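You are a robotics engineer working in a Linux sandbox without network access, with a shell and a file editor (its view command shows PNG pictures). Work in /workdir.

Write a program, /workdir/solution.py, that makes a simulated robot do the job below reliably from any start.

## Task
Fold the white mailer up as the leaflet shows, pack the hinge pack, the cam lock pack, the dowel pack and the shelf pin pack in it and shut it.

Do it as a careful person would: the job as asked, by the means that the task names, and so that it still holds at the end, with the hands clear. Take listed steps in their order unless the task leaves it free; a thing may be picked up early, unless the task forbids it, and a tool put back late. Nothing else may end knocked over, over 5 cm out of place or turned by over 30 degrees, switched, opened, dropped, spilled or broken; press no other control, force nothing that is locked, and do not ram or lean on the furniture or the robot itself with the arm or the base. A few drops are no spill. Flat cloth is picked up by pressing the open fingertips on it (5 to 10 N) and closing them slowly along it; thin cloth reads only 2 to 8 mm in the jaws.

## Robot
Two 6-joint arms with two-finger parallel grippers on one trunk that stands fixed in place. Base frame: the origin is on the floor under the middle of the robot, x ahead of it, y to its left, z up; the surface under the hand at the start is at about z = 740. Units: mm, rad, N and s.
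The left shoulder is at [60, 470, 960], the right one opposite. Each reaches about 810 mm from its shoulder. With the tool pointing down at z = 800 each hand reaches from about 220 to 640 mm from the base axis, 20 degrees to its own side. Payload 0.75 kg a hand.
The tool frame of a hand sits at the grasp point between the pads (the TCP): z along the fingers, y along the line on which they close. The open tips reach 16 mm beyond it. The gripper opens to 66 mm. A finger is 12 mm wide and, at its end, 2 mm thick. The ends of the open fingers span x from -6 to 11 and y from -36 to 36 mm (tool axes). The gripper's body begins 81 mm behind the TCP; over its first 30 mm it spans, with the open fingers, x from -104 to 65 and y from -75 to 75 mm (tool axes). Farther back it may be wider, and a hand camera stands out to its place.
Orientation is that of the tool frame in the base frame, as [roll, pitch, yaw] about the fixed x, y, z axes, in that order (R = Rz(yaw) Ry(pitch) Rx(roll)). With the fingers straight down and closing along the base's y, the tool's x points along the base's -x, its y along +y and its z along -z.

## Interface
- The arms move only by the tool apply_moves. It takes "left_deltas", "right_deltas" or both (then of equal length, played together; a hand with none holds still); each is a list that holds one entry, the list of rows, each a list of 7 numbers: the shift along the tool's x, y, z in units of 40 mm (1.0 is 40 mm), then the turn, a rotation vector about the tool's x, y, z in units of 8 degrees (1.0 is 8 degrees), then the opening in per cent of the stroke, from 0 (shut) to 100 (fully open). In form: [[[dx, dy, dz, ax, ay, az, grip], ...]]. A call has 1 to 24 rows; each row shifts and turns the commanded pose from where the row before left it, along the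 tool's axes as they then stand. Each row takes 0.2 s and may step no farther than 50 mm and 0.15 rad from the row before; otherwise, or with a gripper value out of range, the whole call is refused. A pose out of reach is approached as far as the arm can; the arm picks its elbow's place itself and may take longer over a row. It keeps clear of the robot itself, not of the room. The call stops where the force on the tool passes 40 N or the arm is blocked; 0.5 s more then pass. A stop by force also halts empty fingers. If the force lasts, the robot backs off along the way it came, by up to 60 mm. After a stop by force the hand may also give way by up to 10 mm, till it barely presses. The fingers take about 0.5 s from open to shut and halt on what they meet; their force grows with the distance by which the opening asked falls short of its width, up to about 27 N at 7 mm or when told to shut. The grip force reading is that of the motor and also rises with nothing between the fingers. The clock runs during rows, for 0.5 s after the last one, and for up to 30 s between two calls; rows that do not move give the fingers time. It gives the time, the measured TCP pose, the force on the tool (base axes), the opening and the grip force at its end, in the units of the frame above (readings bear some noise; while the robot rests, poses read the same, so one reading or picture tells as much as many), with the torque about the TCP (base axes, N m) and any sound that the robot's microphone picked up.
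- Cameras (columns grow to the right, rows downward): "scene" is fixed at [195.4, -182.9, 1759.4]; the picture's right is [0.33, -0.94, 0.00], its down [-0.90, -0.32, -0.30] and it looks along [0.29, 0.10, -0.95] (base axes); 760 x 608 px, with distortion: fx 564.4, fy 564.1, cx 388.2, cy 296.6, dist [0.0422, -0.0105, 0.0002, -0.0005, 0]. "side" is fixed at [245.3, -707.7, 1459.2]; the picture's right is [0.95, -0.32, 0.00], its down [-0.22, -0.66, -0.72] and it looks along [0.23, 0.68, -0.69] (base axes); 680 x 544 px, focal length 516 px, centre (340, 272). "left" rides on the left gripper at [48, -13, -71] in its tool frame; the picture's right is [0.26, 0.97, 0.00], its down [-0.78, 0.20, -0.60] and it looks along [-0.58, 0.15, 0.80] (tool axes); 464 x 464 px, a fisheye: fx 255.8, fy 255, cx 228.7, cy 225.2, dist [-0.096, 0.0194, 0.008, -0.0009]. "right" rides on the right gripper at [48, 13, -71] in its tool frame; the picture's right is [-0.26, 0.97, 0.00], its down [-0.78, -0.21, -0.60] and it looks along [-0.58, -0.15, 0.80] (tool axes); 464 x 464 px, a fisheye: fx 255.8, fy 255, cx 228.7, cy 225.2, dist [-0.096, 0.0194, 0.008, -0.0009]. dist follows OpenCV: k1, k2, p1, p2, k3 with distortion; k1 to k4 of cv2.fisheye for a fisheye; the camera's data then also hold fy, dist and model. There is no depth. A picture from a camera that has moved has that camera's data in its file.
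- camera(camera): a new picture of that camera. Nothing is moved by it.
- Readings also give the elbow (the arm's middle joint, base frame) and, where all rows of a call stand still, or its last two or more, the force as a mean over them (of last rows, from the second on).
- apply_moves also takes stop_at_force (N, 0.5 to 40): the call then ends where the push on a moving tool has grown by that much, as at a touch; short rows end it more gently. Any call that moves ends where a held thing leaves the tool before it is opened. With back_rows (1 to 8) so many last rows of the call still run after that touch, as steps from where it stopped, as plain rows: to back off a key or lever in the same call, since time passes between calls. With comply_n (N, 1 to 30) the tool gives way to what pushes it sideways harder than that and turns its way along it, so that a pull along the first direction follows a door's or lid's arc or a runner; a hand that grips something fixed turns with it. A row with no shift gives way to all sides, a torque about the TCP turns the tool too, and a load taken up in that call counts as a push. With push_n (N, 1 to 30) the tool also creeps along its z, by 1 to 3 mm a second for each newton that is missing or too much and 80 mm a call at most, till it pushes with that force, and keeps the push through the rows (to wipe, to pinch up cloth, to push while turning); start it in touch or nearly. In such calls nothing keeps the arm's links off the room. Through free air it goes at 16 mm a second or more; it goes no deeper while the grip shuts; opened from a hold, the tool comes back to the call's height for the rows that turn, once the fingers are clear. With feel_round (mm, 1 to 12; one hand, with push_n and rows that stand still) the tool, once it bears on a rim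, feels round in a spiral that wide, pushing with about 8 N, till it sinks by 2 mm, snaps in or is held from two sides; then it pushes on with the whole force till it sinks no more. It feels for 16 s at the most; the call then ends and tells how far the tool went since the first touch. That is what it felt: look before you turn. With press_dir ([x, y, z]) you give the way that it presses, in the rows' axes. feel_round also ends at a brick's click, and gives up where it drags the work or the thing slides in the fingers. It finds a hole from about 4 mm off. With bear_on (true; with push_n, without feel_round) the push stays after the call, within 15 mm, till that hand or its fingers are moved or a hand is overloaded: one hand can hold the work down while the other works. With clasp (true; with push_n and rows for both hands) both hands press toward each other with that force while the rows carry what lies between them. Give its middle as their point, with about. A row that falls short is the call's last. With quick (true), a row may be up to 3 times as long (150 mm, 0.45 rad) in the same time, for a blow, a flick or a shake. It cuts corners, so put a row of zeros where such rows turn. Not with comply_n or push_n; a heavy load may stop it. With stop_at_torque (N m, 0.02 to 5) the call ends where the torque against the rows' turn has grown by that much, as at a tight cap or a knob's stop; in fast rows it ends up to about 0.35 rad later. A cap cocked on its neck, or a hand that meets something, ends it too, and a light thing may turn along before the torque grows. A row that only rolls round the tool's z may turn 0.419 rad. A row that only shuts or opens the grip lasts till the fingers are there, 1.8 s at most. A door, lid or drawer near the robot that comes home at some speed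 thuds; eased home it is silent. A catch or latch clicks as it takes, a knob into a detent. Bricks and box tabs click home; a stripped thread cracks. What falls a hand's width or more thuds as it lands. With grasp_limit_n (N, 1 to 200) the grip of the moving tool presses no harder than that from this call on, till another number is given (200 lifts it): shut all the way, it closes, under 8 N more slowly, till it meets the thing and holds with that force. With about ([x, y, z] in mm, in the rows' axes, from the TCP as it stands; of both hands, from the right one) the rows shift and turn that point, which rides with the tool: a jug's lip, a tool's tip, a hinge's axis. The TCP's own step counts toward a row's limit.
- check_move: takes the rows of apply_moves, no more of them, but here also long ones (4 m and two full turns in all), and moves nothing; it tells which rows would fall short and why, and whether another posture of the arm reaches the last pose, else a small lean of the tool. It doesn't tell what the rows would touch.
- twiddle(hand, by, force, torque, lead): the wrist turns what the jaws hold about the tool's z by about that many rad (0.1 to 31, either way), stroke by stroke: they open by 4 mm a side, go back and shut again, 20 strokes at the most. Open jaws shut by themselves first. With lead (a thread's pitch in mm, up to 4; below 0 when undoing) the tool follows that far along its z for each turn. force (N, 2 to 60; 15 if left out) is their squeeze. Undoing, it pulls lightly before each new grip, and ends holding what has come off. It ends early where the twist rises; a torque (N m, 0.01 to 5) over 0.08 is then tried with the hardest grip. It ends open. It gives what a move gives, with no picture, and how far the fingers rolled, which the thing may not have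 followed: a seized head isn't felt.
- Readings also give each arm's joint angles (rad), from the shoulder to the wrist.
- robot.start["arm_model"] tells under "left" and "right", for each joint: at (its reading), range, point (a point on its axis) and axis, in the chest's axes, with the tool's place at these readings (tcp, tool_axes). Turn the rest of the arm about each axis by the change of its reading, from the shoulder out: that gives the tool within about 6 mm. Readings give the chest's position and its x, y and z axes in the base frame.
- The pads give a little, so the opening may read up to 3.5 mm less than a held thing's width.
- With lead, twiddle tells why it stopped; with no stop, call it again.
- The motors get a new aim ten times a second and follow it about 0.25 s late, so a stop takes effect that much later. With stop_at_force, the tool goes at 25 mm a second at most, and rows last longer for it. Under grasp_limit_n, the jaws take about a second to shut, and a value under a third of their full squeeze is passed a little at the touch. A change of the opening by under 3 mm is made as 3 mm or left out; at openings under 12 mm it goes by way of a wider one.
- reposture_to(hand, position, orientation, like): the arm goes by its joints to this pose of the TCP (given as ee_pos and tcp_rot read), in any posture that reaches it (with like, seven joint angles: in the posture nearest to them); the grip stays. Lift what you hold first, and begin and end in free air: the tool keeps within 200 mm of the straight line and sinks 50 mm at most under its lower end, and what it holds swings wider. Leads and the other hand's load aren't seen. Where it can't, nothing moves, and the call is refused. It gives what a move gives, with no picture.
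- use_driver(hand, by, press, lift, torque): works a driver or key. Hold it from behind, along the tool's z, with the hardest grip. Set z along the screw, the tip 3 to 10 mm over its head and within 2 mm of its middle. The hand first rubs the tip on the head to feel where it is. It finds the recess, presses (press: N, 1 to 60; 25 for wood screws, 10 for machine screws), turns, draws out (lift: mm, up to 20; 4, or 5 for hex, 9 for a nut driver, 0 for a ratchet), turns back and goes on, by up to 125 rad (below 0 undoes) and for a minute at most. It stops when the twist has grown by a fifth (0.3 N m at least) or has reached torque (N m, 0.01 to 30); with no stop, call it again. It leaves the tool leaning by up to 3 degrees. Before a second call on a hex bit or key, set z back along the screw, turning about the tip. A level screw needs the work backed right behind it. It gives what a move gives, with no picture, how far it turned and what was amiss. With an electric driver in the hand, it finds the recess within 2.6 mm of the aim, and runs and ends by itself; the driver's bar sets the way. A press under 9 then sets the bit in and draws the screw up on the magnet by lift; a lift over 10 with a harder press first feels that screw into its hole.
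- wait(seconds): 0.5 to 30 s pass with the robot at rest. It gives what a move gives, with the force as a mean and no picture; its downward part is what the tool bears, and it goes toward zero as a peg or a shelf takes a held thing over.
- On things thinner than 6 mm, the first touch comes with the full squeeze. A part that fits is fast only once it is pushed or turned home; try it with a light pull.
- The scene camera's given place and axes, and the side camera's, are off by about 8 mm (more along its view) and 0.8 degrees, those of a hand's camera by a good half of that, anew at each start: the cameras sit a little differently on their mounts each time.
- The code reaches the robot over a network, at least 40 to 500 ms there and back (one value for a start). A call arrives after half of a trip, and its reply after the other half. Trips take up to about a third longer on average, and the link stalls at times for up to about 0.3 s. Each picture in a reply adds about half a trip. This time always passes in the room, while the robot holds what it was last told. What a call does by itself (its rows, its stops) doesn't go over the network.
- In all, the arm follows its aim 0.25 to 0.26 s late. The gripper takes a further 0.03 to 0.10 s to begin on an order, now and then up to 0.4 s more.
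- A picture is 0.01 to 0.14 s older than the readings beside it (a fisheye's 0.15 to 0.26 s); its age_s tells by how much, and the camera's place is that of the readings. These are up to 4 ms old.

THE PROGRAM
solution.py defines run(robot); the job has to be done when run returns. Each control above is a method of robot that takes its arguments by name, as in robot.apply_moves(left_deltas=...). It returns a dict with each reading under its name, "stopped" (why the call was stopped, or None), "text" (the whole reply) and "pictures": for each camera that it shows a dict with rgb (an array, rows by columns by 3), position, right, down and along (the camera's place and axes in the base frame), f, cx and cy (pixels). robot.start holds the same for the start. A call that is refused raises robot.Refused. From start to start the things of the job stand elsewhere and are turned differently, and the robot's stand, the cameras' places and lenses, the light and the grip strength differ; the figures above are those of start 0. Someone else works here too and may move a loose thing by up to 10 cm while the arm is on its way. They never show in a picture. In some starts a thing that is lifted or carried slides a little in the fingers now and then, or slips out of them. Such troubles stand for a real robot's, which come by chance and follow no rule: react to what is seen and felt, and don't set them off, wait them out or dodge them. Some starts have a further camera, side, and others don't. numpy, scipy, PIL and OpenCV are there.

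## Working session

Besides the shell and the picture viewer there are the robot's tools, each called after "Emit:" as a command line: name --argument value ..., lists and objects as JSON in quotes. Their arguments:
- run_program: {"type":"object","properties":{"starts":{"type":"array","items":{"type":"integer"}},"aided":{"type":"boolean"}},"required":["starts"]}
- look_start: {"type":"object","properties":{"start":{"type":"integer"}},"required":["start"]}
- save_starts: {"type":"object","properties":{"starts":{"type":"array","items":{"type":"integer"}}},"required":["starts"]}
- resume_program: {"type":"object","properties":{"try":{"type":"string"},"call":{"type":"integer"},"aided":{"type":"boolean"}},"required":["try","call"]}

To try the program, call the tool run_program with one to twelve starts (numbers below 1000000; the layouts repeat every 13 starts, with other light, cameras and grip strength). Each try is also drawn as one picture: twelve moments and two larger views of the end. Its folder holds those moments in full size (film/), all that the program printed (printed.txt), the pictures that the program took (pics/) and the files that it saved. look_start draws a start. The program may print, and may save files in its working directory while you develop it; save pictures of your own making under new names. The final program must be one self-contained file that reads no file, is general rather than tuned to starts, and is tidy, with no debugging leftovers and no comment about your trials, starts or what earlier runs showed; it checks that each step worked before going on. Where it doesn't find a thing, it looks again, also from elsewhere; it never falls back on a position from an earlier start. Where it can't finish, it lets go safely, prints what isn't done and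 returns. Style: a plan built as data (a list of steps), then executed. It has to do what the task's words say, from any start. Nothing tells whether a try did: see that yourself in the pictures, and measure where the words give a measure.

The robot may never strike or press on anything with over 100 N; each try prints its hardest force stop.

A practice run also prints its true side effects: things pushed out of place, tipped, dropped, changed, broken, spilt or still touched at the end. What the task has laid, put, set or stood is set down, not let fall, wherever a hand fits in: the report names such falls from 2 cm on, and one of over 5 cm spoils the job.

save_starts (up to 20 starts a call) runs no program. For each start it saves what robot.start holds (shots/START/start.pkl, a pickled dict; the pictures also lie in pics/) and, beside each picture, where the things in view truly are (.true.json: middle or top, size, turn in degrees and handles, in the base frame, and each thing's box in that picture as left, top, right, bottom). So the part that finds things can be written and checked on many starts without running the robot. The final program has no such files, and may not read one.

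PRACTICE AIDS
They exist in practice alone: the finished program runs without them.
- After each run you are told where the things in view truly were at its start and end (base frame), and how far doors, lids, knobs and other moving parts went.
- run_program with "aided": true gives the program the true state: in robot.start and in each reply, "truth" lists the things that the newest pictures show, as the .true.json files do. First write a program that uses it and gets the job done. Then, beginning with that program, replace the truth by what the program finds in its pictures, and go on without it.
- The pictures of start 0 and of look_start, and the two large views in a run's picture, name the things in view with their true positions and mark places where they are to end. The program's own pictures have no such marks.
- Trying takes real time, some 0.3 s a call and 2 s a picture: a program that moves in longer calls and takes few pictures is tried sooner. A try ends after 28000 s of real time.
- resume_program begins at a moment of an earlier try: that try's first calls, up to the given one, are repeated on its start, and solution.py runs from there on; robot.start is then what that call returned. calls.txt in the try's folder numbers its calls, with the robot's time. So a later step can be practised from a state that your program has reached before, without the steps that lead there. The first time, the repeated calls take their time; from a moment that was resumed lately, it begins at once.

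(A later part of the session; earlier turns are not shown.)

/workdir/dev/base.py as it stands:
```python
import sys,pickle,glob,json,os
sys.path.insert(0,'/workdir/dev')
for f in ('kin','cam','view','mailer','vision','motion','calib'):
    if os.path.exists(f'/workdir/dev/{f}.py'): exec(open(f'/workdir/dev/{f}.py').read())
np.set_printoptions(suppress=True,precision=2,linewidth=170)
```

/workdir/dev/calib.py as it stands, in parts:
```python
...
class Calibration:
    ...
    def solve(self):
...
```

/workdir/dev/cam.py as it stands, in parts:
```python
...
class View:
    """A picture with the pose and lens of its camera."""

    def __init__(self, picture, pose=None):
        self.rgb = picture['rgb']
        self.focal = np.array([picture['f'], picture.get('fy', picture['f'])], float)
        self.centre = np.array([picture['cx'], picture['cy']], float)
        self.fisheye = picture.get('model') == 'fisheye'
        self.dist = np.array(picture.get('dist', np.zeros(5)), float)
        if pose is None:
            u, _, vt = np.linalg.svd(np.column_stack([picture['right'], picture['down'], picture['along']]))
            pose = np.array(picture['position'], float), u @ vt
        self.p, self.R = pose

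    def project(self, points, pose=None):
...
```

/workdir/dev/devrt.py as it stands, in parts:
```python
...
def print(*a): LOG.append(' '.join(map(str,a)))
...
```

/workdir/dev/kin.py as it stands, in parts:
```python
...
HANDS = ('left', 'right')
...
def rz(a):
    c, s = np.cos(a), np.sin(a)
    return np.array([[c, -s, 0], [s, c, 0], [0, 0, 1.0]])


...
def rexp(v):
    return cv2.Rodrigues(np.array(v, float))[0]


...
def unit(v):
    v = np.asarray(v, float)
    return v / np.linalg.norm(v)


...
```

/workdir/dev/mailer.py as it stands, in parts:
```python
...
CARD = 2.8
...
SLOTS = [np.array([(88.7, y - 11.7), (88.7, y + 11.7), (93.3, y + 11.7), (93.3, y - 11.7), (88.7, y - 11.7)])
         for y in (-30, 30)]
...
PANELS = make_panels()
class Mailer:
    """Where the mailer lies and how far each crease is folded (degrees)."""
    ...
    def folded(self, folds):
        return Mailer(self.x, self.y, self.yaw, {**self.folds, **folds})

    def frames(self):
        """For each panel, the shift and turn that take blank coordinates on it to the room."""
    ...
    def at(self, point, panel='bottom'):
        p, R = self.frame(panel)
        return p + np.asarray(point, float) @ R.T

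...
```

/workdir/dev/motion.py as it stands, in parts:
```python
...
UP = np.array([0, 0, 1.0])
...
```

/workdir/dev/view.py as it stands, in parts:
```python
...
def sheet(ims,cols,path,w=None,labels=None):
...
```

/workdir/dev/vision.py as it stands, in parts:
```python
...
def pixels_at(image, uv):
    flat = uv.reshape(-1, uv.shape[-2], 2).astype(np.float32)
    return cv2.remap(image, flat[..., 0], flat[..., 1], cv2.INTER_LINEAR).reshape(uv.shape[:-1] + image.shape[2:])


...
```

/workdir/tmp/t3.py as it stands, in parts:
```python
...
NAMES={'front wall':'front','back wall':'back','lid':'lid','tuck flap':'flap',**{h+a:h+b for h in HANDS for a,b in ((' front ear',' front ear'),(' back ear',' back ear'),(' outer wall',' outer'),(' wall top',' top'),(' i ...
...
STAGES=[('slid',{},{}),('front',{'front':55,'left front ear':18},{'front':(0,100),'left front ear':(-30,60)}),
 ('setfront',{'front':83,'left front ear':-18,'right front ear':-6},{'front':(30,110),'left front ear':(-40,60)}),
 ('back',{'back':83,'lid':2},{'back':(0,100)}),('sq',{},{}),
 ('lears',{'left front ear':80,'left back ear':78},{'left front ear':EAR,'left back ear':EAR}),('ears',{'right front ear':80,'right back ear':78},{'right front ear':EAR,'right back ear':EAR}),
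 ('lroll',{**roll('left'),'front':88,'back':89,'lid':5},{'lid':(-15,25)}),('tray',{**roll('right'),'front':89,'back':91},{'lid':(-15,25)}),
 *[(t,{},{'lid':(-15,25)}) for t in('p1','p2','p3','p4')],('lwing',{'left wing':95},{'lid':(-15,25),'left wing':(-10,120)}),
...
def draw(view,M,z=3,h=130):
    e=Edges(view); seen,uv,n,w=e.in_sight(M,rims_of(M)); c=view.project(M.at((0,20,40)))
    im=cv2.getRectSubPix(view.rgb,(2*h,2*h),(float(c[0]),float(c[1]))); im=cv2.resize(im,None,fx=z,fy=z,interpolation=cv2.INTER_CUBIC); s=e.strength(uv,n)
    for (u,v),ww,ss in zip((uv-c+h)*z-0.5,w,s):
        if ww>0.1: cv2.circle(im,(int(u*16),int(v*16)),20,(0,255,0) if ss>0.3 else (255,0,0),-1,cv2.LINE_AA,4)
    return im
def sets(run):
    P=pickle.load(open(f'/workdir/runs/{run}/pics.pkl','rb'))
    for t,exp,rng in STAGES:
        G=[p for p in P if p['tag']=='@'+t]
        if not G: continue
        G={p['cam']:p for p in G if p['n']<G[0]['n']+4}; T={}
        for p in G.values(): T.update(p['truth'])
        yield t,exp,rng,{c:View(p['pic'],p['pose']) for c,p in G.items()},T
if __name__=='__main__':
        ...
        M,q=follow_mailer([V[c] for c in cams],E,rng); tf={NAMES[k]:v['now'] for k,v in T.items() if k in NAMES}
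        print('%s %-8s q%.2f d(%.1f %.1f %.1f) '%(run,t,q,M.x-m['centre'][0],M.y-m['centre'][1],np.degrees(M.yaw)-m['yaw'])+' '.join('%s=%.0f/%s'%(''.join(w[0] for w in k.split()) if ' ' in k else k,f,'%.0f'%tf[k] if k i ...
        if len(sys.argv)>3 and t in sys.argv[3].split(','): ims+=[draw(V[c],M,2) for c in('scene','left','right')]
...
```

View /workdir/tmp/s.png

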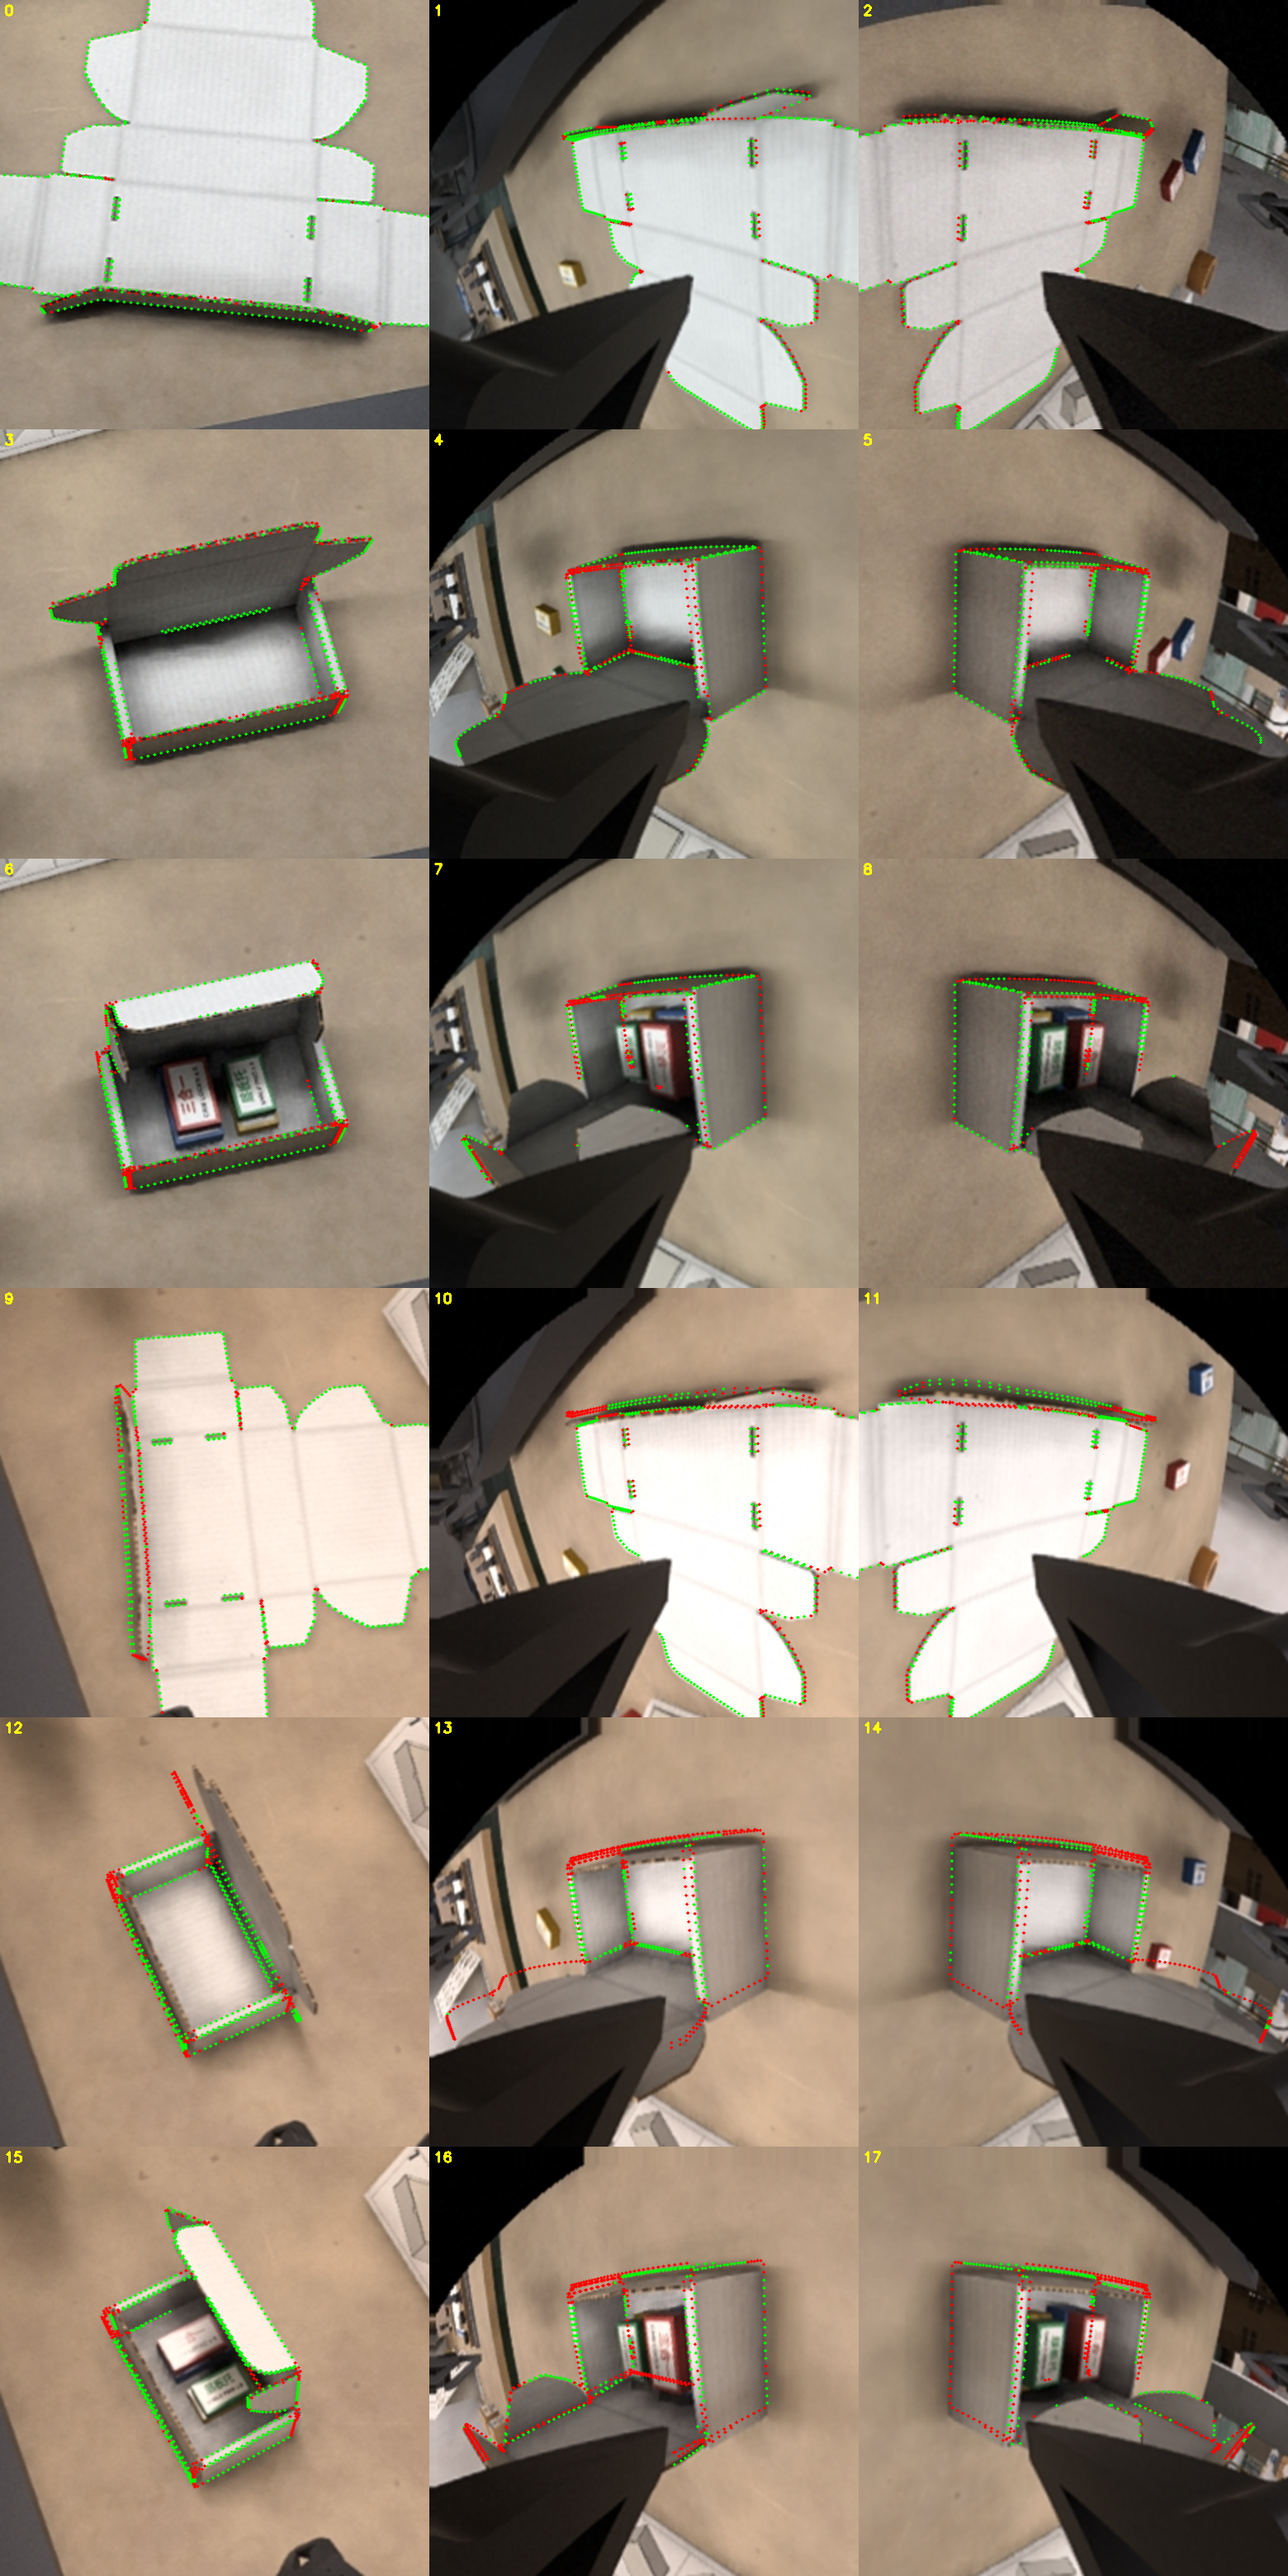

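```bash
cd /workdir/dev; cat > track.py <<'E'
# ---------------------------------------------------------------- following the mailer as it is folded
PANEL_NAMES = list(PANELS)
RIM_STEP = 6.0


def panel_map():
    """The blank drawn at two pixels a millimetre: the number of the panel at each, or -1."""
    image = np.full((1200, 1200), -1, np.int16)
    for number, (*_, corners) in enumerate(PANELS.values()):
        cv2.fillPoly(image, [np.rint(np.array(corners) * 2 + 600).astype(np.int32)], number)
    return image


PANEL_MAP = panel_map()


def panel_at(points):
    return PANEL_MAP[tuple(np.clip(points[..., k] * 2 + 600.5, 0, 1199).astype(int) for k in (1, 0))]


def panel_rims():
    """Points round each panel, on both faces and on the fluted cut edge between them:
    place, outward direction, the panel, and the panel that hinges there or -1."""
    rims = []
    lines = [corners + corners[:1] for *_, corners in PANELS.values()] + [slot[::-s] * (s, 1) for slot in SLOTS for s in (1, -1)]
    for number, line in enumerate(lines):
        number *= number < len(PANELS)
        for a, b in zip(np.array(line[:-1], float), np.array(line[1:], float)):
            count = int(np.linalg.norm(b - a) / RIM_STEP + 0.2)
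            for u in (np.arange(count) + 0.5) / count:
                point, outward = np.append(a + u * (b - a), 0), np.cross(np.append(unit(b - a), 0), UP)
                parent, child = sorted((number, panel_at(point + outward)))
                hinge = child if parent >= 0 and PANEL_NAMES[parent] == PANELS[PANEL_NAMES[child]][0] else -1
                rims += [(point + face * CARD / 2 * UP, outward, number, hinge) for face in (1, -1, 0) if face or hinge < 0]
    return [np.array(column) for column in zip(*rims)]


RIM, RIM_OUT, RIM_PANEL, RIM_HINGE = panel_rims()
FLUTED = RIM[:, 2] == 0


def rims_of(mailer):
    """The rim points in the room with their tangents, and the panels' frames."""
    p, R = (np.array(part) for part in zip(*mailer.frames().values()))
    turn = R[RIM_PANEL]
    return p[RIM_PANEL] + np.einsum('nij,nj->ni', turn, RIM), np.einsum('nij,nj->ni', turn, np.cross(UP, RIM_OUT)), p, R


class Edges:
    """The edges in a picture, each by how clearly it stands out from those beside it."""

    def __init__(self, view):
        self.view = view
        log = np.log(cv2.GaussianBlur(view.rgb.astype(np.float32), (0, 0), 0.8) + 30)
        gx, gy = (cv2.Sobel(log, cv2.CV_32F, *order) / 8 for order in ((1, 0), (0, 1)))
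        tensor = np.stack([gx * gx, 2 * gx * gy, gy * gy], -1).mean(2)
        tensor /= cv2.dilate(tensor[..., 0] + tensor[..., 2], np.ones((5, 5)))[..., None] + FLOOR ** 2
        self.tensors = {blur: cv2.GaussianBlur(tensor, (0, 0), blur) * max(blur, 1) for blur in (0.5, 1.5)}

    def strength(self, uv, normals, fluted, blur=0.5):
        """A rim shows as a change across it, the flutes as changes along it."""
        x, y, tensor = normals[..., 0], normals[..., 1], pixels_at(self.tensors[blur], uv)
        across = tensor[..., 0] * x * x + tensor[..., 1] * x * y + tensor[..., 2] * y * y
        along = tensor[..., 0] + tensor[..., 2] - across
        return np.where(fluted, np.minimum(KF * along, 1), across - KA * along)

    def in_sight(self, mailer, rims):
        """Which rim points the camera sees, their pixels, the normals there, and how much each counts."""
        points, tangents, p, R = rims
        eye = np.einsum('kij,ki->kj', R, self.view.p - p)
        sight = eye[RIM_PANEL] - RIM
        facing, thickness = sight[:, 2] * RIM[:, 2] > 0, np.sum(sight * RIM_OUT, 1) * CARD * self.view.focal[0] / np.sum(sight ** 2, 1)
        bent = np.abs(list(mailer.folds.values()))[RIM_HINGE] > 25
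        seen = np.flatnonzero(np.where(RIM_HINGE < 0, facing | (thickness > 0.8), facing & bent))
        inner = points[seen] - 2 * np.einsum('nij,nj->ni', R[RIM_PANEL[seen]], RIM_OUT[seen])
        local, numbers = (inner - p[:, None]) @ R, np.arange(len(p))[:, None]
        share = local[..., 2] / (local[..., 2] - eye[:, 2:])
        crossing = panel_at(local + share[..., None] * (eye[:, None] - local))
        seen = seen[~np.any((share > 0) & (share < 1) & (crossing == numbers) & (RIM_PANEL[seen] != numbers), 0)]
        seen = seen[pixels_at(self.view.clear, self.view.project(points[seen])) > 0.99]
        uv = self.view.project(points[seen])
        along = self.view.project(points[seen] + tangents[seen]) - uv
        length = np.linalg.norm(along, axis=1) + 1e-9
        weights = np.minimum(length, 1.0)
        for kind in (FLUTED[seen], ~FLUTED[seen]):
            crowd = np.exp(-cdist(uv[kind], uv[kind], 'sqeuclidean').astype(np.float32).clip(0, 200) / 12) @ weights[kind]
            weights[kind] /= np.maximum(crowd, 1)
        return seen, uv, along[:, ::-1] * (1, -1) / length[:, None], weights


def match(pictures, mailer, blur=0.5, par=None):
    """By how much the edges at the mailer's rims are stronger than par, and how many of them are in sight."""
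    par = PAR if par is None else par
    rims, total, count = rims_of(mailer), 0.0, 1e-9
    for edges in pictures:
        seen, uv, normals, weights = edges.in_sight(mailer, rims)
        total, count = total + weights @ (edges.strength(uv, normals, FLUTED[seen], blur) - par), count + weights.sum()
    return total, count


def search_pose(edges, mailer, reach, degrees):
    """Tries the mailer at all places and turns within reach. Gives the best three that lie well apart."""
    rims = rims_of(mailer)
    seen, _, _, weights = (part[::2] for part in edges.in_sight(mailer, rims))
    shifts = np.stack(np.meshgrid(*[np.arange(-reach, reach + 1, 3.0)] * 2, [0.0]), -1).reshape(-1, 1, 3)
    middle, turns, scores = mailer.at((0, 0, 0)), np.radians(np.arange(-degrees, degrees + 1, 2.0)), []
    for turn in turns:
        points = middle + (rims[0][seen] - middle) @ rz(turn).T
        along = edges.view.project(points + rims[1][seen] @ rz(turn).T) - edges.view.project(points)
        normals = along[:, ::-1] * (1, -1) / (np.linalg.norm(along, axis=1, keepdims=True) + 1e-9)
        scores.append(edges.strength(edges.view.project(points + shifts), normals, FLUTED[seen], 1.5) @ weights)
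    scores, found = np.array(scores), []
    for _ in range(3):
        turn, shift = np.unravel_index(np.argmax(scores), scores.shape)
        found.append(Mailer(*(middle + shifts[shift, 0])[:2], mailer.yaw + turns[turn], mailer.folds))
        scores[:, np.linalg.norm(shifts - shifts[shift], axis=2)[:, 0] < 7] = -np.inf
    return found


def refine(pictures, mailer, expected, spreads, widths):
    """Draws the rims onto the nearby edges by moving the mailer and those folds that have a spread (degrees)."""
    names, offsets = list(spreads), np.arange(-9, 9.1, 0.5)
    leash = np.r_[1e-4, 1e-4, 1e-4, [spreads[name] ** -2.0 for name in names], [4.0] * 3 * len(pictures)]
    size = 3 + len(names)

    def moved(x):
        return Mailer(mailer.x + x[0], mailer.y + x[1], mailer.yaw + np.radians(x[2]), mailer.folds).folded(
            {name: mailer.folds[name] + change for name, change in zip(names, x[3:])})

    for width in widths:
        rims, slopes, profiles = rims_of(mailer), [], []
        changes = np.array([rims_of(moved(0.1 * x))[0] for x in np.eye(size)])
        for k, edges in enumerate(pictures):
            seen, uv, normals, weights = edges.in_sight(mailer, rims)
            view, slope = edges.view, np.zeros((len(leash), len(seen)))
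            slope[:size] = np.sum((view.project(changes[:, seen]) - uv) * normals, -1) / 0.1
            for axis in range(3 * view.fisheye):
                turned = view.p, rexp(np.radians(0.1) * np.eye(3)[axis]) @ view.R
                slope[size + 3 * k + axis] = np.sum((view.project(rims[0][seen], turned) - uv) * normals, -1) / 0.1
            slopes.append(slope.T)
            profiles.append(weights[:, None] * np.maximum(edges.strength(
                uv[:, None] + offsets[:, None] * normals[:, None], normals[:, None], FLUTED[seen, None]), 0) ** 2)
        slopes, profiles, x = np.vstack(slopes), np.vstack(profiles), np.zeros(len(leash))
        home = np.r_[0, 0, 0, [expected.folds[name] - mailer.folds[name] for name in names], [0] * 3 * len(pictures)]
        for _ in range(12):
            pulls = 0.1 * profiles * np.exp(-0.5 * ((offsets - (slopes @ x)[:, None]) / width) ** 2) / width ** 2
            x = np.linalg.solve(slopes.T * pulls.sum(1) @ slopes + np.diag(leash), slopes.T @ (pulls @ offsets) + leash * home)
        mailer = moved(x)
    return mailer


def follow_mailer(views, expected, ranges, reach=21.0, degrees=8.0):
    """The mailer as the pictures show it. ranges: for the folds that are in doubt, the angles to try.
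    Also gives how strong the edges at its rims are on average."""
    pictures, fits = [Edges(view) for view in views], []
    spreads = {name: 30.0 if name in ranges else 3.0 for name, fold in expected.folds.items() if fold or name in ranges}

    def scan(mailer, blur):
        for name, (low, high) in ranges.items():
            tries = [mailer] + [mailer.folded({name: fold}) for fold in np.arange(low, high + 1, 2.0 if name in ('back', 'lid') else 4.0)]
            mailer = max(tries, key=lambda shape: match(pictures, shape, blur)[0])
        return mailer

    for mailer in search_pose(pictures[0], expected, reach, degrees):
        fits.append(refine(pictures, scan(refine(pictures, mailer, expected, {}, (2.0,)), 1.5), expected, spreads, (2.0, 1.2)))
    mailer = refine(pictures, scan(max(fits, key=lambda shape: match(pictures, shape)[0]), 0.5), expected, spreads, (1.2, 0.8))
    total, count = match(pictures, mailer, par=0.0)
    return mailer, total / count
from scipy.spatial.distance import cdist
FLOOR,KF,KA,PAR=0.018,3.0,0.5,0.2
E
python3 - <<'E'
s=open('/workdir/dev/cam.py').read()
s=s.replace("def __init__(self, picture, pose=None):\n        self.rgb = picture['rgb']\n","def __init__(self, picture, pose=None, clear=None):\n        self.rgb = picture['rgb']\n        self.clear = np.ones(self.rgb.shape[:2], np.float32) if clear is None else clear\n")
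open('/workdir/dev/cam.py','w').write(s)
s=open('/workdir/tmp/t3.py').read()
s=s.replace("s=e.strength(uv,n)","s=e.strength(uv,n,FLUTED[seen])")
s=s.replace("    for t,exp,rng in STAGES:\n","    C={h:clear_of([p['pic']['rgb'] for p in P if p['cam']==h][:7]) for h in HANDS}\n    for t,exp,rng in STAGES:\n").replace("View(p['pic'],p['pose'])","View(p['pic'],p['pose'],C.get(c))")
s=s.replace("def sets(","""def clear_of(pictures):
    light=np.max([cv2.blur(rgb.max(2),(3,3))/np.percentile(rgb.max(2),70) for rgb in pictures],0)
    body=cv2.morphologyEx((light<0.45).astype(np.uint8),cv2.MORPH_CLOSE,np.ones((9,9),np.uint8))
    return 1-cv2.dilate(body,np.ones((11,11),np.uint8)).astype(np.float32)
def sets(""")
s=s.replace("        print('%s %-8s","        if t=='slid': off=np.array([M.x-m['centre'][0],M.y-m['centre'][1]])\n        print('%s %-8s").replace("M.x-m['centre'][0],M.y-m['centre'][1],np.deg","M.x-m['centre'][0]-off[0],M.y-m['centre'][1]-off[1],np.deg")
open('/workdir/tmp/t3.py','w').write(s)
E
export OMP_NUM_THREADS=1; python3 ../tmp/t3.py scene,left,right 8,1,4
```

```text
8 slid     q0.48 d(0.0 0.0 0.4) 
8 front    q0.43 d(0.8 0.6 -0.3) front=36/? lfe=14/19
8 setfront q0.45 d(0.4 -0.3 -0.3) front=84/? lfe=-21/-21
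8 back     q0.39 d(0.7 0.4 0.2) back=84/?
8 sq       q0.37 d(0.7 0.7 -0.3) 
8 lears    q0.36 d(0.2 0.1 -0.2) lfe=82/81 lbe=80/?
8 ears     q0.35 d(0.1 0.6 -0.3) rfe=83/82 rbe=78/?
8 lroll    q0.35 d(0.1 0.4 -0.3) lid=7/?
8 tray     q0.39 d(0.9 -0.4 -0.5) lid=7/7
8 p1       q0.40 d(1.1 -0.0 -0.5) lid=7/7
8 p2       q0.38 d(1.2 0.3 0.3) lid=7/7
8 p3       q0.38 d(1.1 0.2 0.4) lid=7/7
8 p4       q0.40 d(1.0 0.1 0.4) lid=7/7
8 lwing    q0.39 d(1.6 -0.3 0.1) lid=3/4 lw=97/96
8 wings    q0.38 d(0.7 -0.2 0.5) lid=2/3 flap=49/50 lw=96/96 rw=94/95
8 tuck     q0.51 d(1.0 0.3 -0.5) front=94/89 lid=84/84 flap=109/95 lw=67/96
8 shut     q0.40 d(-0.6 0.2 -0.5) lid=93/91 flap=76/89 lw=66/96
19.1 s
1 slid     q0.49 d(0.0 0.0 -0.2) 
1 front    q0.41 d(-0.1 0.2 -0.6) front=49/? lfe=17/18
1 setfront q0.39 d(0.2 0.5 -0.7) front=75/? lfe=-14/-14
1 back     q0.35 d(0.1 -0.0 0.2) back=84/?
1 sq       q0.31 d(-0.7 -0.7 -0.5) 
1 lears    q0.33 d(0.4 0.3 -0.4) lfe=79/78 lbe=76/?
1 ears     q0.35 d(-0.1 -0.2 -0.5) rfe=81/80 rbe=83/83
1 lroll    q0.35 d(0.3 -0.5 -0.3) lid=7/?
1 tray     q0.30 d(-7.7 -0.2 0.5) lid=3/?
1 p1       q0.33 d(-6.9 0.3 -0.3) lid=9/?
1 p2       q0.32 d(-6.6 0.7 -0.1) lid=11/?
1 p3       q0.34 d(-6.6 1.1 -0.0) lid=12/?
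1 p4       q0.36 d(-0.2 0.8 -0.0) lid=9/?
1 lwing    q0.38 d(1.0 1.1 0.2) lid=9/5 lw=31/27
1 wings    q0.38 d(0.4 0.5 -0.9) lid=5/4 flap=54/54 lw=28/27 rw=98/99
1 tuck     q0.22 d(-13.7 -8.1 6.1) lid=41/43 flap=90/67 lt=89/94 lw=11/-3
1 shut     q0.39 d(-0.4 -0.0 0.1) lid=54/54 flap=53/53 lt=90/94 lw=11/-3
18.8 s
4 slid     q0.51 d(0.0 0.0 0.0) 
4 front    q0.41 d(-0.2 -0.0 -0.6) front=49/? lfe=19/20
4 setfront q0.42 d(-0.5 -0.6 0.1) front=85/? lfe=-19/-19
4 back     q0.36 d(-0.6 -0.4 -0.4) back=85/?
4 sq       q0.34 d(-0.1 -0.0 0.1) 
4 lears    q0.34 d(-0.8 -0.6 0.2) lfe=82/81 lbe=79/?
4 ears     q0.35 d(-0.6 -0.8 0.2) rfe=81/81 rbe=77/?
4 lroll    q0.38 d(-0.5 -0.7 -0.4) lid=6/?
4 tray     q0.36 d(-0.2 -1.5 -0.1) lid=6/7
4 p1       q0.34 d(-0.3 -0.8 -0.1) lid=6/7
4 p2       q0.36 d(-0.2 -0.9 -0.2) lid=7/7
4 p3       q0.36 d(0.0 -0.8 -0.3) lid=6/?
4 p4       q0.37 d(0.3 -1.3 -0.3) lid=5/6
4 lwing    q0.34 d(0.4 -1.4 0.1) lid=4/5 lw=91/95
4 wings    q0.33 d(0.6 -2.4 0.2) lid=4/4 flap=52/52 lw=92/95 rw=95/96
4 tuck     q0.19 d(7.9 -16.3 -3.8) lid=23/81 flap=102/98 li=87/93 lw=94/95 rw=95/89
4 shut     q0.19 d(-27.9 -12.9 2.2) front=94/90 lid=65/82 flap=106/97 li=87/92 rw=95/89
18.7 s
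```

```bash
cd /workdir/dev; cat > ../tmp/t4.py <<'E'
exec(open('/workdir/tmp/t3.py').read().split("if __name__")[0])
ims=[]
for run,tag,off,F in (('1','tray',(-3.6,-2.7),{'lid':7}),('4','tuck',(0,0),{}),('8','tuck',(0,0),{})):
    folds={}
    for t,exp,rng,V,T in sets('064_start'+run):
        folds.update(exp)
        if t!=tag: continue
        m=T['white mailer']; tf={NAMES[k]:v['now'] for k,v in T.items() if k in NAMES}
        M=Mailer(m['centre'][0]+off[0],m['centre'][1]+off[1],np.radians(m['yaw']),{**folds,**F,**tf}); print(m)
        views=[V[c] for c in('scene','left','right')]; pics=[Edges(v) for v in views]
        M=refine(pics,M,M,{'lid':3},(1.2,0.8)); G,q=follow_mailer(views,Mailer(M.x-7,M.y,M.yaw,folds),rng)
        for X in (M,G): print(run,t,np.round([X.x,X.y,np.degrees(X.yaw),X.folds['lid'],X.folds['front'],X.folds['back'],X.folds['flap']],1),[np.round(match([p],X),0) for p in pics])
        ims+=[draw(v,M,2,100) for v in views]
sheet(ims,3,'/workdir/tmp/s.png')
E
python3 ../tmp/t4.py
```

```text
{'name': 'white mailer', 'centre': [381.0, 6.0, 741.0], 'size': [196.0, 113.0, 3.0], 'yaw': -88.0, 'tilt': 0, 'foot_top_z': [740.0, 743.0]}
1 tray [378.4   2.9 -88.1   4.1  89.   91.    0.6] [array([ 33., 184.]), array([ 18., 156.]), array([ 25., 152.])]
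1 tray [377.9   3.3 -88.    5.7  90.   89.8   0. ] [array([ 37., 185.]), array([ 20., 156.]), array([ 25., 152.])]
{'name': 'white mailer', 'centre': [327.0, 191.0, 783.0], 'size': [196.0, 113.0, 3.0], 'yaw': -87.0, 'tilt': 22, 'foot_top_z': [740.0, 827.0]}
4 tuck [328.6 189.9 -87.   81.3  90.1  91.2  97.7] [array([ -7., 142.]), array([-25., 192.]), array([-0., 54.])]
4 tuck [300.1 180.7 -84.1  28.6  91.5  90.3  97.4] [array([  6., 179.]), array([ -8., 242.]), array([-1., 79.])]
{'name': 'white mailer', 'centre': [377.0, 3.0, 741.0], 'size': [196.0, 113.0, 3.0], 'yaw': -87.0, 'tilt': 0, 'foot_top_z': [740.0, 743.0]}
8 tuck [377.3   3.4 -87.4  84.2  89.4  91.2  95.1] [array([ 38., 149.]), array([ 35., 122.]), array([ 31., 127.])]
8 tuck [377.4   3.6 -87.6  84.   88.4  91.4  93.9] [array([ 41., 162.]), array([ 37., 142.]), array([ 32., 129.])]
```

View /workdir/tmp/s.png

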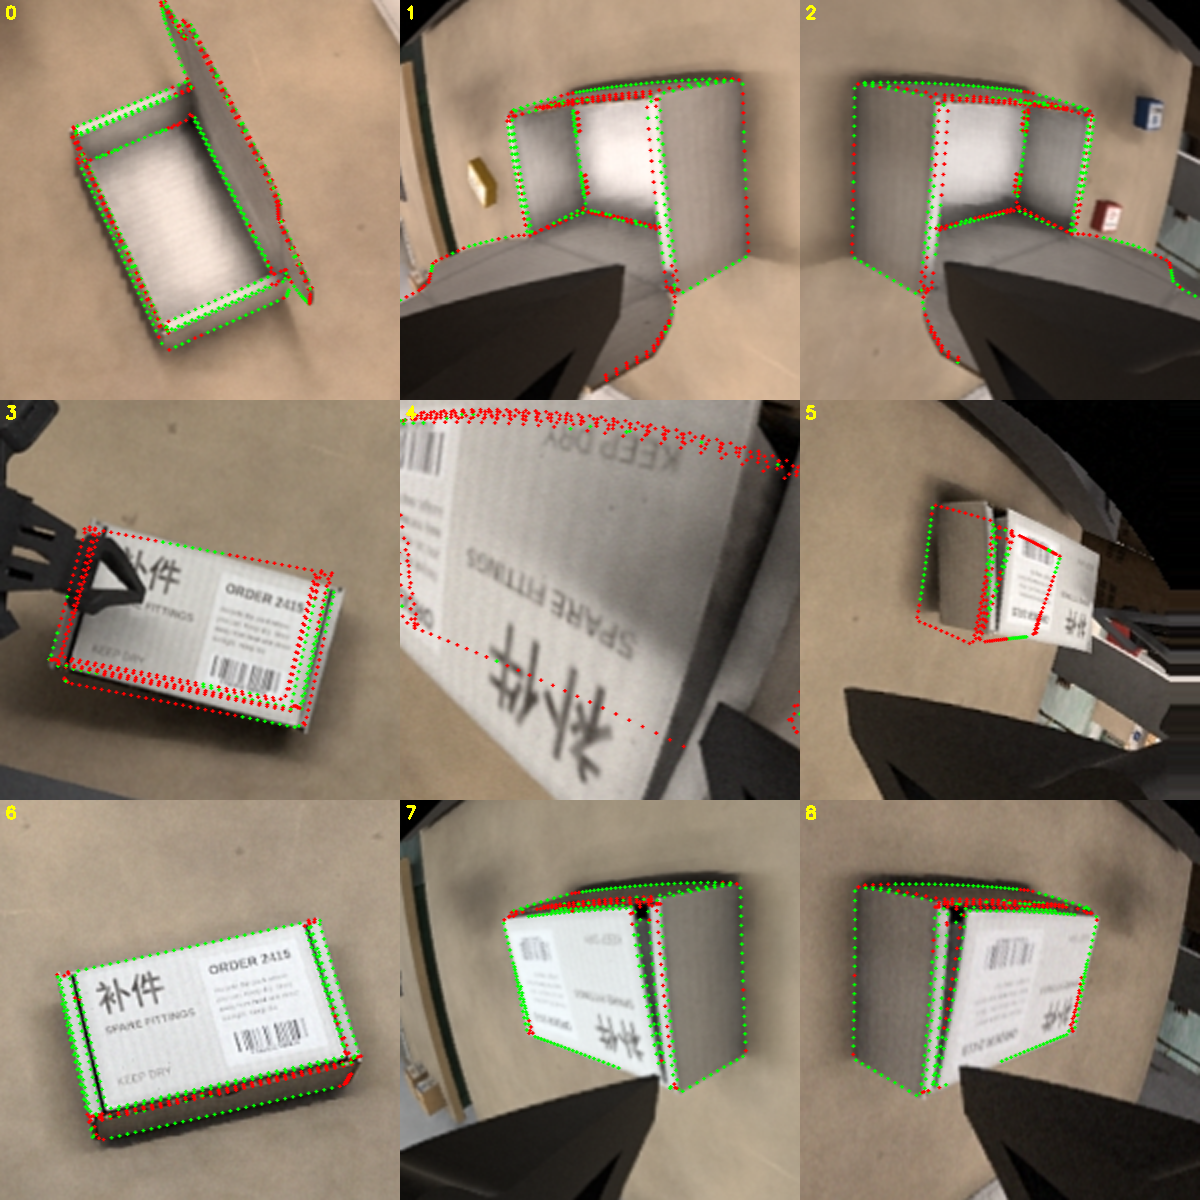

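```bash
cd /workdir/dev; python3 - <<'E'
s=open('track.py').read()
a=s.index("def search_pose"); b=s.index("def refine")
s=s[:a]+'''def search_pose(pictures, mailer, doubtful, reach, degrees):
    """Tries the mailer at all places and turns within reach. Gives the best three that lie well apart."""
    rims, middle, turns = rims_of(mailer), mailer.at((0, 0, 0)), np.radians(np.arange(-degrees, degrees + 1, 2.0))
    sure = np.all(rims[0] == rims_of(mailer.folded(dict.fromkeys(doubtful, 200.0)))[0], 1)
    shifts = np.stack(np.meshgrid(*[np.arange(-reach, reach + 1, 3.0)] * 2, [0.0]), -1).reshape(-1, 1, 3)
    scores, found = np.zeros((len(turns), len(shifts))), []
    for edges in pictures:
        seen, _, _, weights = edges.in_sight(mailer, rims)
        seen, weights = seen[sure[seen]][::2], weights[sure[seen]][::2]
        for score, turn in zip(scores, turns):
            points = middle + (rims[0][seen] - middle) @ rz(turn).T
            normals = edges.project(points, rims[1][seen] @ rz(turn).T)[1]
            score += edges.strength(edges.view.project(points + shifts), normals, FLUTED[seen], 1.5) @ weights
    for _ in range(3):
        turn, shift = np.unravel_index(np.argmax(scores), scores.shape)
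        found.append(Mailer(*(middle + shifts[shift, 0])[:2], mailer.yaw + turns[turn], mailer.folds))
        scores[:, np.linalg.norm(shifts - shifts[shift], axis=2)[:, 0] < 7] = -np.inf
    return found


'''+s[b:]
s=s.replace('''        uv = self.view.project(points[seen])
        along = self.view.project(points[seen] + tangents[seen]) - uv
        length = np.linalg.norm(along, axis=1) + 1e-9
        weights = np.minimum(length, 1.0)
''','''        uv, normals, weights = self.project(points[seen], tangents[seen])
''').replace("return seen, uv, along[:, ::-1] * (1, -1) / length[:, None], weights","return seen, uv, normals, weights")
s=s.replace('''    def in_sight(''','''    def project(self, points, tangents):
        """Pixels, normals and pixels a millimetre (one at the most) of points on lines."""
        uv = self.view.project(points)
        along = self.view.project(points + tangents) - uv
        length = np.linalg.norm(along, axis=1) + 1e-9
        return uv, along[:, ::-1] * (1, -1) / length[:, None], np.minimum(length, 1.0)

    def in_sight(''')
a=s.index("    def scan(mailer"); b=s.index("    total, count = match(pictures, mailer, par=0.0)")
s=s[:a]+'''    def merit(mailer, blur=0.5):
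        surprise = sum(min(abs(mailer.folds[name] - expected.folds[name]) / 15, 1) for name in ranges)
        return match(pictures, mailer, blur)[0] - SURPRISE * surprise

    def scan(mailer, blur):
        for name, (low, high) in ranges.items():
            tries = [mailer] + [mailer.folded({name: fold}) for fold in np.arange(low, high + 1, 2.0 if name in ('back', 'lid') else 4.0)]
            mailer = max(tries, key=lambda shape: merit(shape, blur))
        return mailer

    for mailer in search_pose(pictures, expected, ranges, reach, degrees):
        fits.append(refine(pictures, scan(mailer, 1.5), expected, spreads, (2.0, 1.2)))
    fits.append(refine(pictures, expected, expected, spreads, (2.0, 1.2)))
    mailer = refine(pictures, scan(max(fits, key=merit), 0.5), expected, spreads, (1.2, 0.8))
'''+s[b:]
s=s.replace("FLOOR,KF,KA,PAR=0.018,3.0,0.5,0.2","FLOOR,KF,KA,PAR,SURPRISE=0.018,3.0,0.5,0.2,3.0")
open('track.py','w').write(s)
E
cat > ../tmp/t5.py <<'E'
exec(open('/workdir/tmp/t3.py').read().split("if __name__")[0])
import os
OFF={'1':(-3.6,-2.7),'4':(0,0),'8':(0,0)}
D=[]
for run in '814':
    folds={}; prev=None
    for t,exp,rng,V,T in sets('064_start'+run):
        if run=='4' and t=='tuck': break
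        m=T['white mailer']; tf={NAMES[k]:v['now'] for k,v in T.items() if k in NAMES}
        want={**folds,**exp}; views=[V[c] for c in('scene','left','right')]
        M=Mailer(m['centre'][0]+OFF[run][0],m['centre'][1]+OFF[run][1],np.radians(m['yaw']),{**want,**({'front':36 if run=='8' else 49} if t=='front' else {'front':75} if (t,run)==('setfront','1') else {}),**tf})
        M=refine([Edges(v) for v in views],M,M,{k:10 for k in M.folds if M.folds[k] and k not in tf},(2,1.2,0.8))
        D.append((run,t,views,M,want,rng))
        if prev and exp and t not in('lroll','tray'): D.append((run,t+'-',prev[0],prev[1],want,rng))
        prev=views,M; folds=dict(M.folds)
if len(sys.argv)>1: exec(sys.argv[1])
rs=np.random.RandomState(0); bad=0; Q=[]; t0=time.time(); err=[]
for run,t,views,R,want,rng in D:
    E=Mailer(R.x+rs.uniform(-12,12),R.y+rs.uniform(-12,12),R.yaw+np.radians(rs.uniform(-5,5)),want)
    M,q=follow_mailer(views,E,rng); d=np.array([M.x-R.x,M.y-R.y,np.degrees(M.yaw-R.yaw)]); Q.append(q)
    w=[k for k in rng if abs(M.folds[k]-R.folds[k])>(3 if k in('lid','back') else 7)]
    if w or np.abs(d).max()>2: bad+=1; print(run,t,'q%.2f'%q,d.round(1),' '.join('%s=%.0f/%.0f'%(k,M.folds[k],R.folds[k]) for k in w))
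    else: err.append(d)
print(sys.argv[1:],'bad',bad,'of',len(D),'q',np.percentile(Q,[0,10,50]),'rms',np.sqrt(np.mean(np.square(err),0)),'%.1f s each'%((time.time()-t0)/len(D)))
E
export OMP_NUM_THREADS=1 OPENBLAS_NUM_THREADS=1; python3 ../tmp/t5.py > ../tmp/a.txt & python3 ../tmp/t5.py "FLOOR=0.012;KF=4" > ../tmp/b.txt; wait; cat ../tmp/a.txt ../tmp/b.txt
```

```text
8 front q0.42 [ 0.1 -0.1  0. ] front=48/36
8 setfront- q0.42 [-0. -0.  0.] left front ear=-16/19
8 ears- q0.32 [-0.1  0.  -0. ] right front ear=-30/-6
8 lwing q0.39 [ 7.  -0.  -0.1] 
8 wings- q0.36 [ 7.1 -0.2  0. ] flap=72/0
8 tuck q0.54 [ 0.  -0.1 -0. ] flap=110/95
8 shut q0.42 [-0.9 -0.1 -0. ] flap=76/89
1 lears- q0.33 [-0.1 -0.1  0. ] left front ear=-3/-14
1 tray q0.37 [0.2 0.5 0.1] lid=6/15
1 p1 q0.39 [0.  0.3 0.1] lid=8/20
1 p2 q0.38 [-0.1  0.1  0.2] lid=9/23
1 p3 q0.38 [-0.1  0.4  0.1] lid=10/21
1 p4 q0.38 [-0.   0.3  0.1] lid=9/22
1 lwing q0.37 [ 0.1  0.3 -0.1] lid=11/5
1 lwing- q0.38 [-0.   0.6 -0.1] lid=11/22
1 tuck- q0.36 [ 0.2  0.4 -0.1] lid=8/4
4 ears q0.33 [-0. -0.  0.] right front ear=91/81
4 ears- q0.33 [ 0. -0. -0.] right front ear=-21/-8
4 wings- q0.34 [ 0.1 -1.5  0.1] flap=60/1
[] bad 19 of 74 q [0.31 0.33 0.38] rms [0.19 0.31 0.03] 1.2 s each
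8 setfront q0.43 [-0.5  0.1 -0. ] front=68/84
8 setfront- q0.44 [-0. -0.  0.] left front ear=-17/19
8 lears q0.34 [ 0.  0. -0.] left front ear=43/81
8 ears q0.33 [-0.1 -0.  -0. ] right front ear=21/82
8 ears- q0.34 [-0. -0. -0.] right front ear=-34/-6
8 lwing q0.41 [ 7.  -0.1 -0.1] 
8 wings q0.35 [-6.9 -0.4 -0. ] 
8 wings- q0.38 [ 7.2 -0.2 -0. ] flap=71/0
8 tuck q0.54 [ 0.  -0.1 -0. ] flap=110/95
8 shut q0.43 [-0.9 -0.1 -0. ] flap=76/89
1 lears- q0.34 [-0.1 -0.1  0. ] left front ear=-2/-14
1 tray q0.38 [0.2 0.5 0.1] lid=6/15
1 p1 q0.41 [-0.   0.4  0.1] lid=8/20
1 p2 q0.40 [-0.2  0.2  0.2] lid=9/23
1 p3 q0.40 [-0.2  0.5  0.1] lid=10/21
1 p4 q0.40 [-0.1  0.4  0.1] lid=9/22
1 lwing q0.39 [ 0.   0.3 -0.1] lid=11/5
1 lwing- q0.40 [-0.1  0.7 -0.1] lid=11/22
1 tuck- q0.38 [ 0.1  0.4 -0.1] lid=8/4
4 setfront- q0.42 [-0.1  0.  -0. ] front=38/49 left front ear=-15/20
4 lears q0.34 [ 0.1 -0.   0. ] left front ear=90/81
4 ears q0.35 [-0.  0.  0.] right front ear=50/81
4 ears- q0.34 [ 0. -0. -0.] right front ear=84/-8
4 wings- q0.36 [ 0.1 -1.5  0.1] flap=60/1
['FLOOR=0.012;KF=4'] bad 24 of 74 q [0.31 0.34 0.4 ] rms [0.2  0.42 0.04] 1.3 s each
```

```bash
cd /workdir/dev; cat > ../tmp/t6.py <<'E'
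exec(open('/workdir/tmp/t5.py').read().split("if len(sys.argv)>1")[0])
pickle.dump([(r,t,[(v.rgb,v.__dict__) for v in vs],(M.x,M.y,M.yaw,M.folds),w,g) for r,t,vs,M,w,g in D],open('/workdir/tmp/D.pkl','wb'))
rows=[]
for run,t,views,R,want,rng in D:
    if t not in('ears',): continue
    for v in views[:2]:
        row=[]
        for panel,a,b in (('front',(-95,-115),(95,-115)),('flap',(-60,277),(60,277)),('left front ear',(-95,-113.5),(-147,-104)),('left front ear',(-147,-97),(-147,-60)),('left wing',(-88,218.5),(-137,201))):
            A,B=R.at((*a,0),panel),R.at((*b,0),panel); L=np.linalg.norm(v.project(B)-v.project(A)); P=A+np.linspace(0,1,int(min(L,400))+2)[:,None]*(B-A)
            uv=v.project(P); tt=np.gradient(uv,axis=0); n=tt[:,::-1]*(1,-1)/np.linalg.norm(tt,axis=1,keepdims=True)
            row+= [pixels_at(v.rgb,uv[None]+np.arange(-7,8)[:,None,None]*n[None]),np.full((15,2,3),255,np.uint8)]
        row=np.hstack(row)[:,:400]; rows+=[np.pad(row,((0,1),(0,400-row.shape[1]),(0,0)))]
cv2.imwrite('/workdir/tmp/s.png',cv2.resize(np.vstack(rows)[...,::-1],None,fx=4,fy=4,interpolation=cv2.INTER_NEAREST))
E
python3 ../tmp/t6.py
```

```text
(no output)
```

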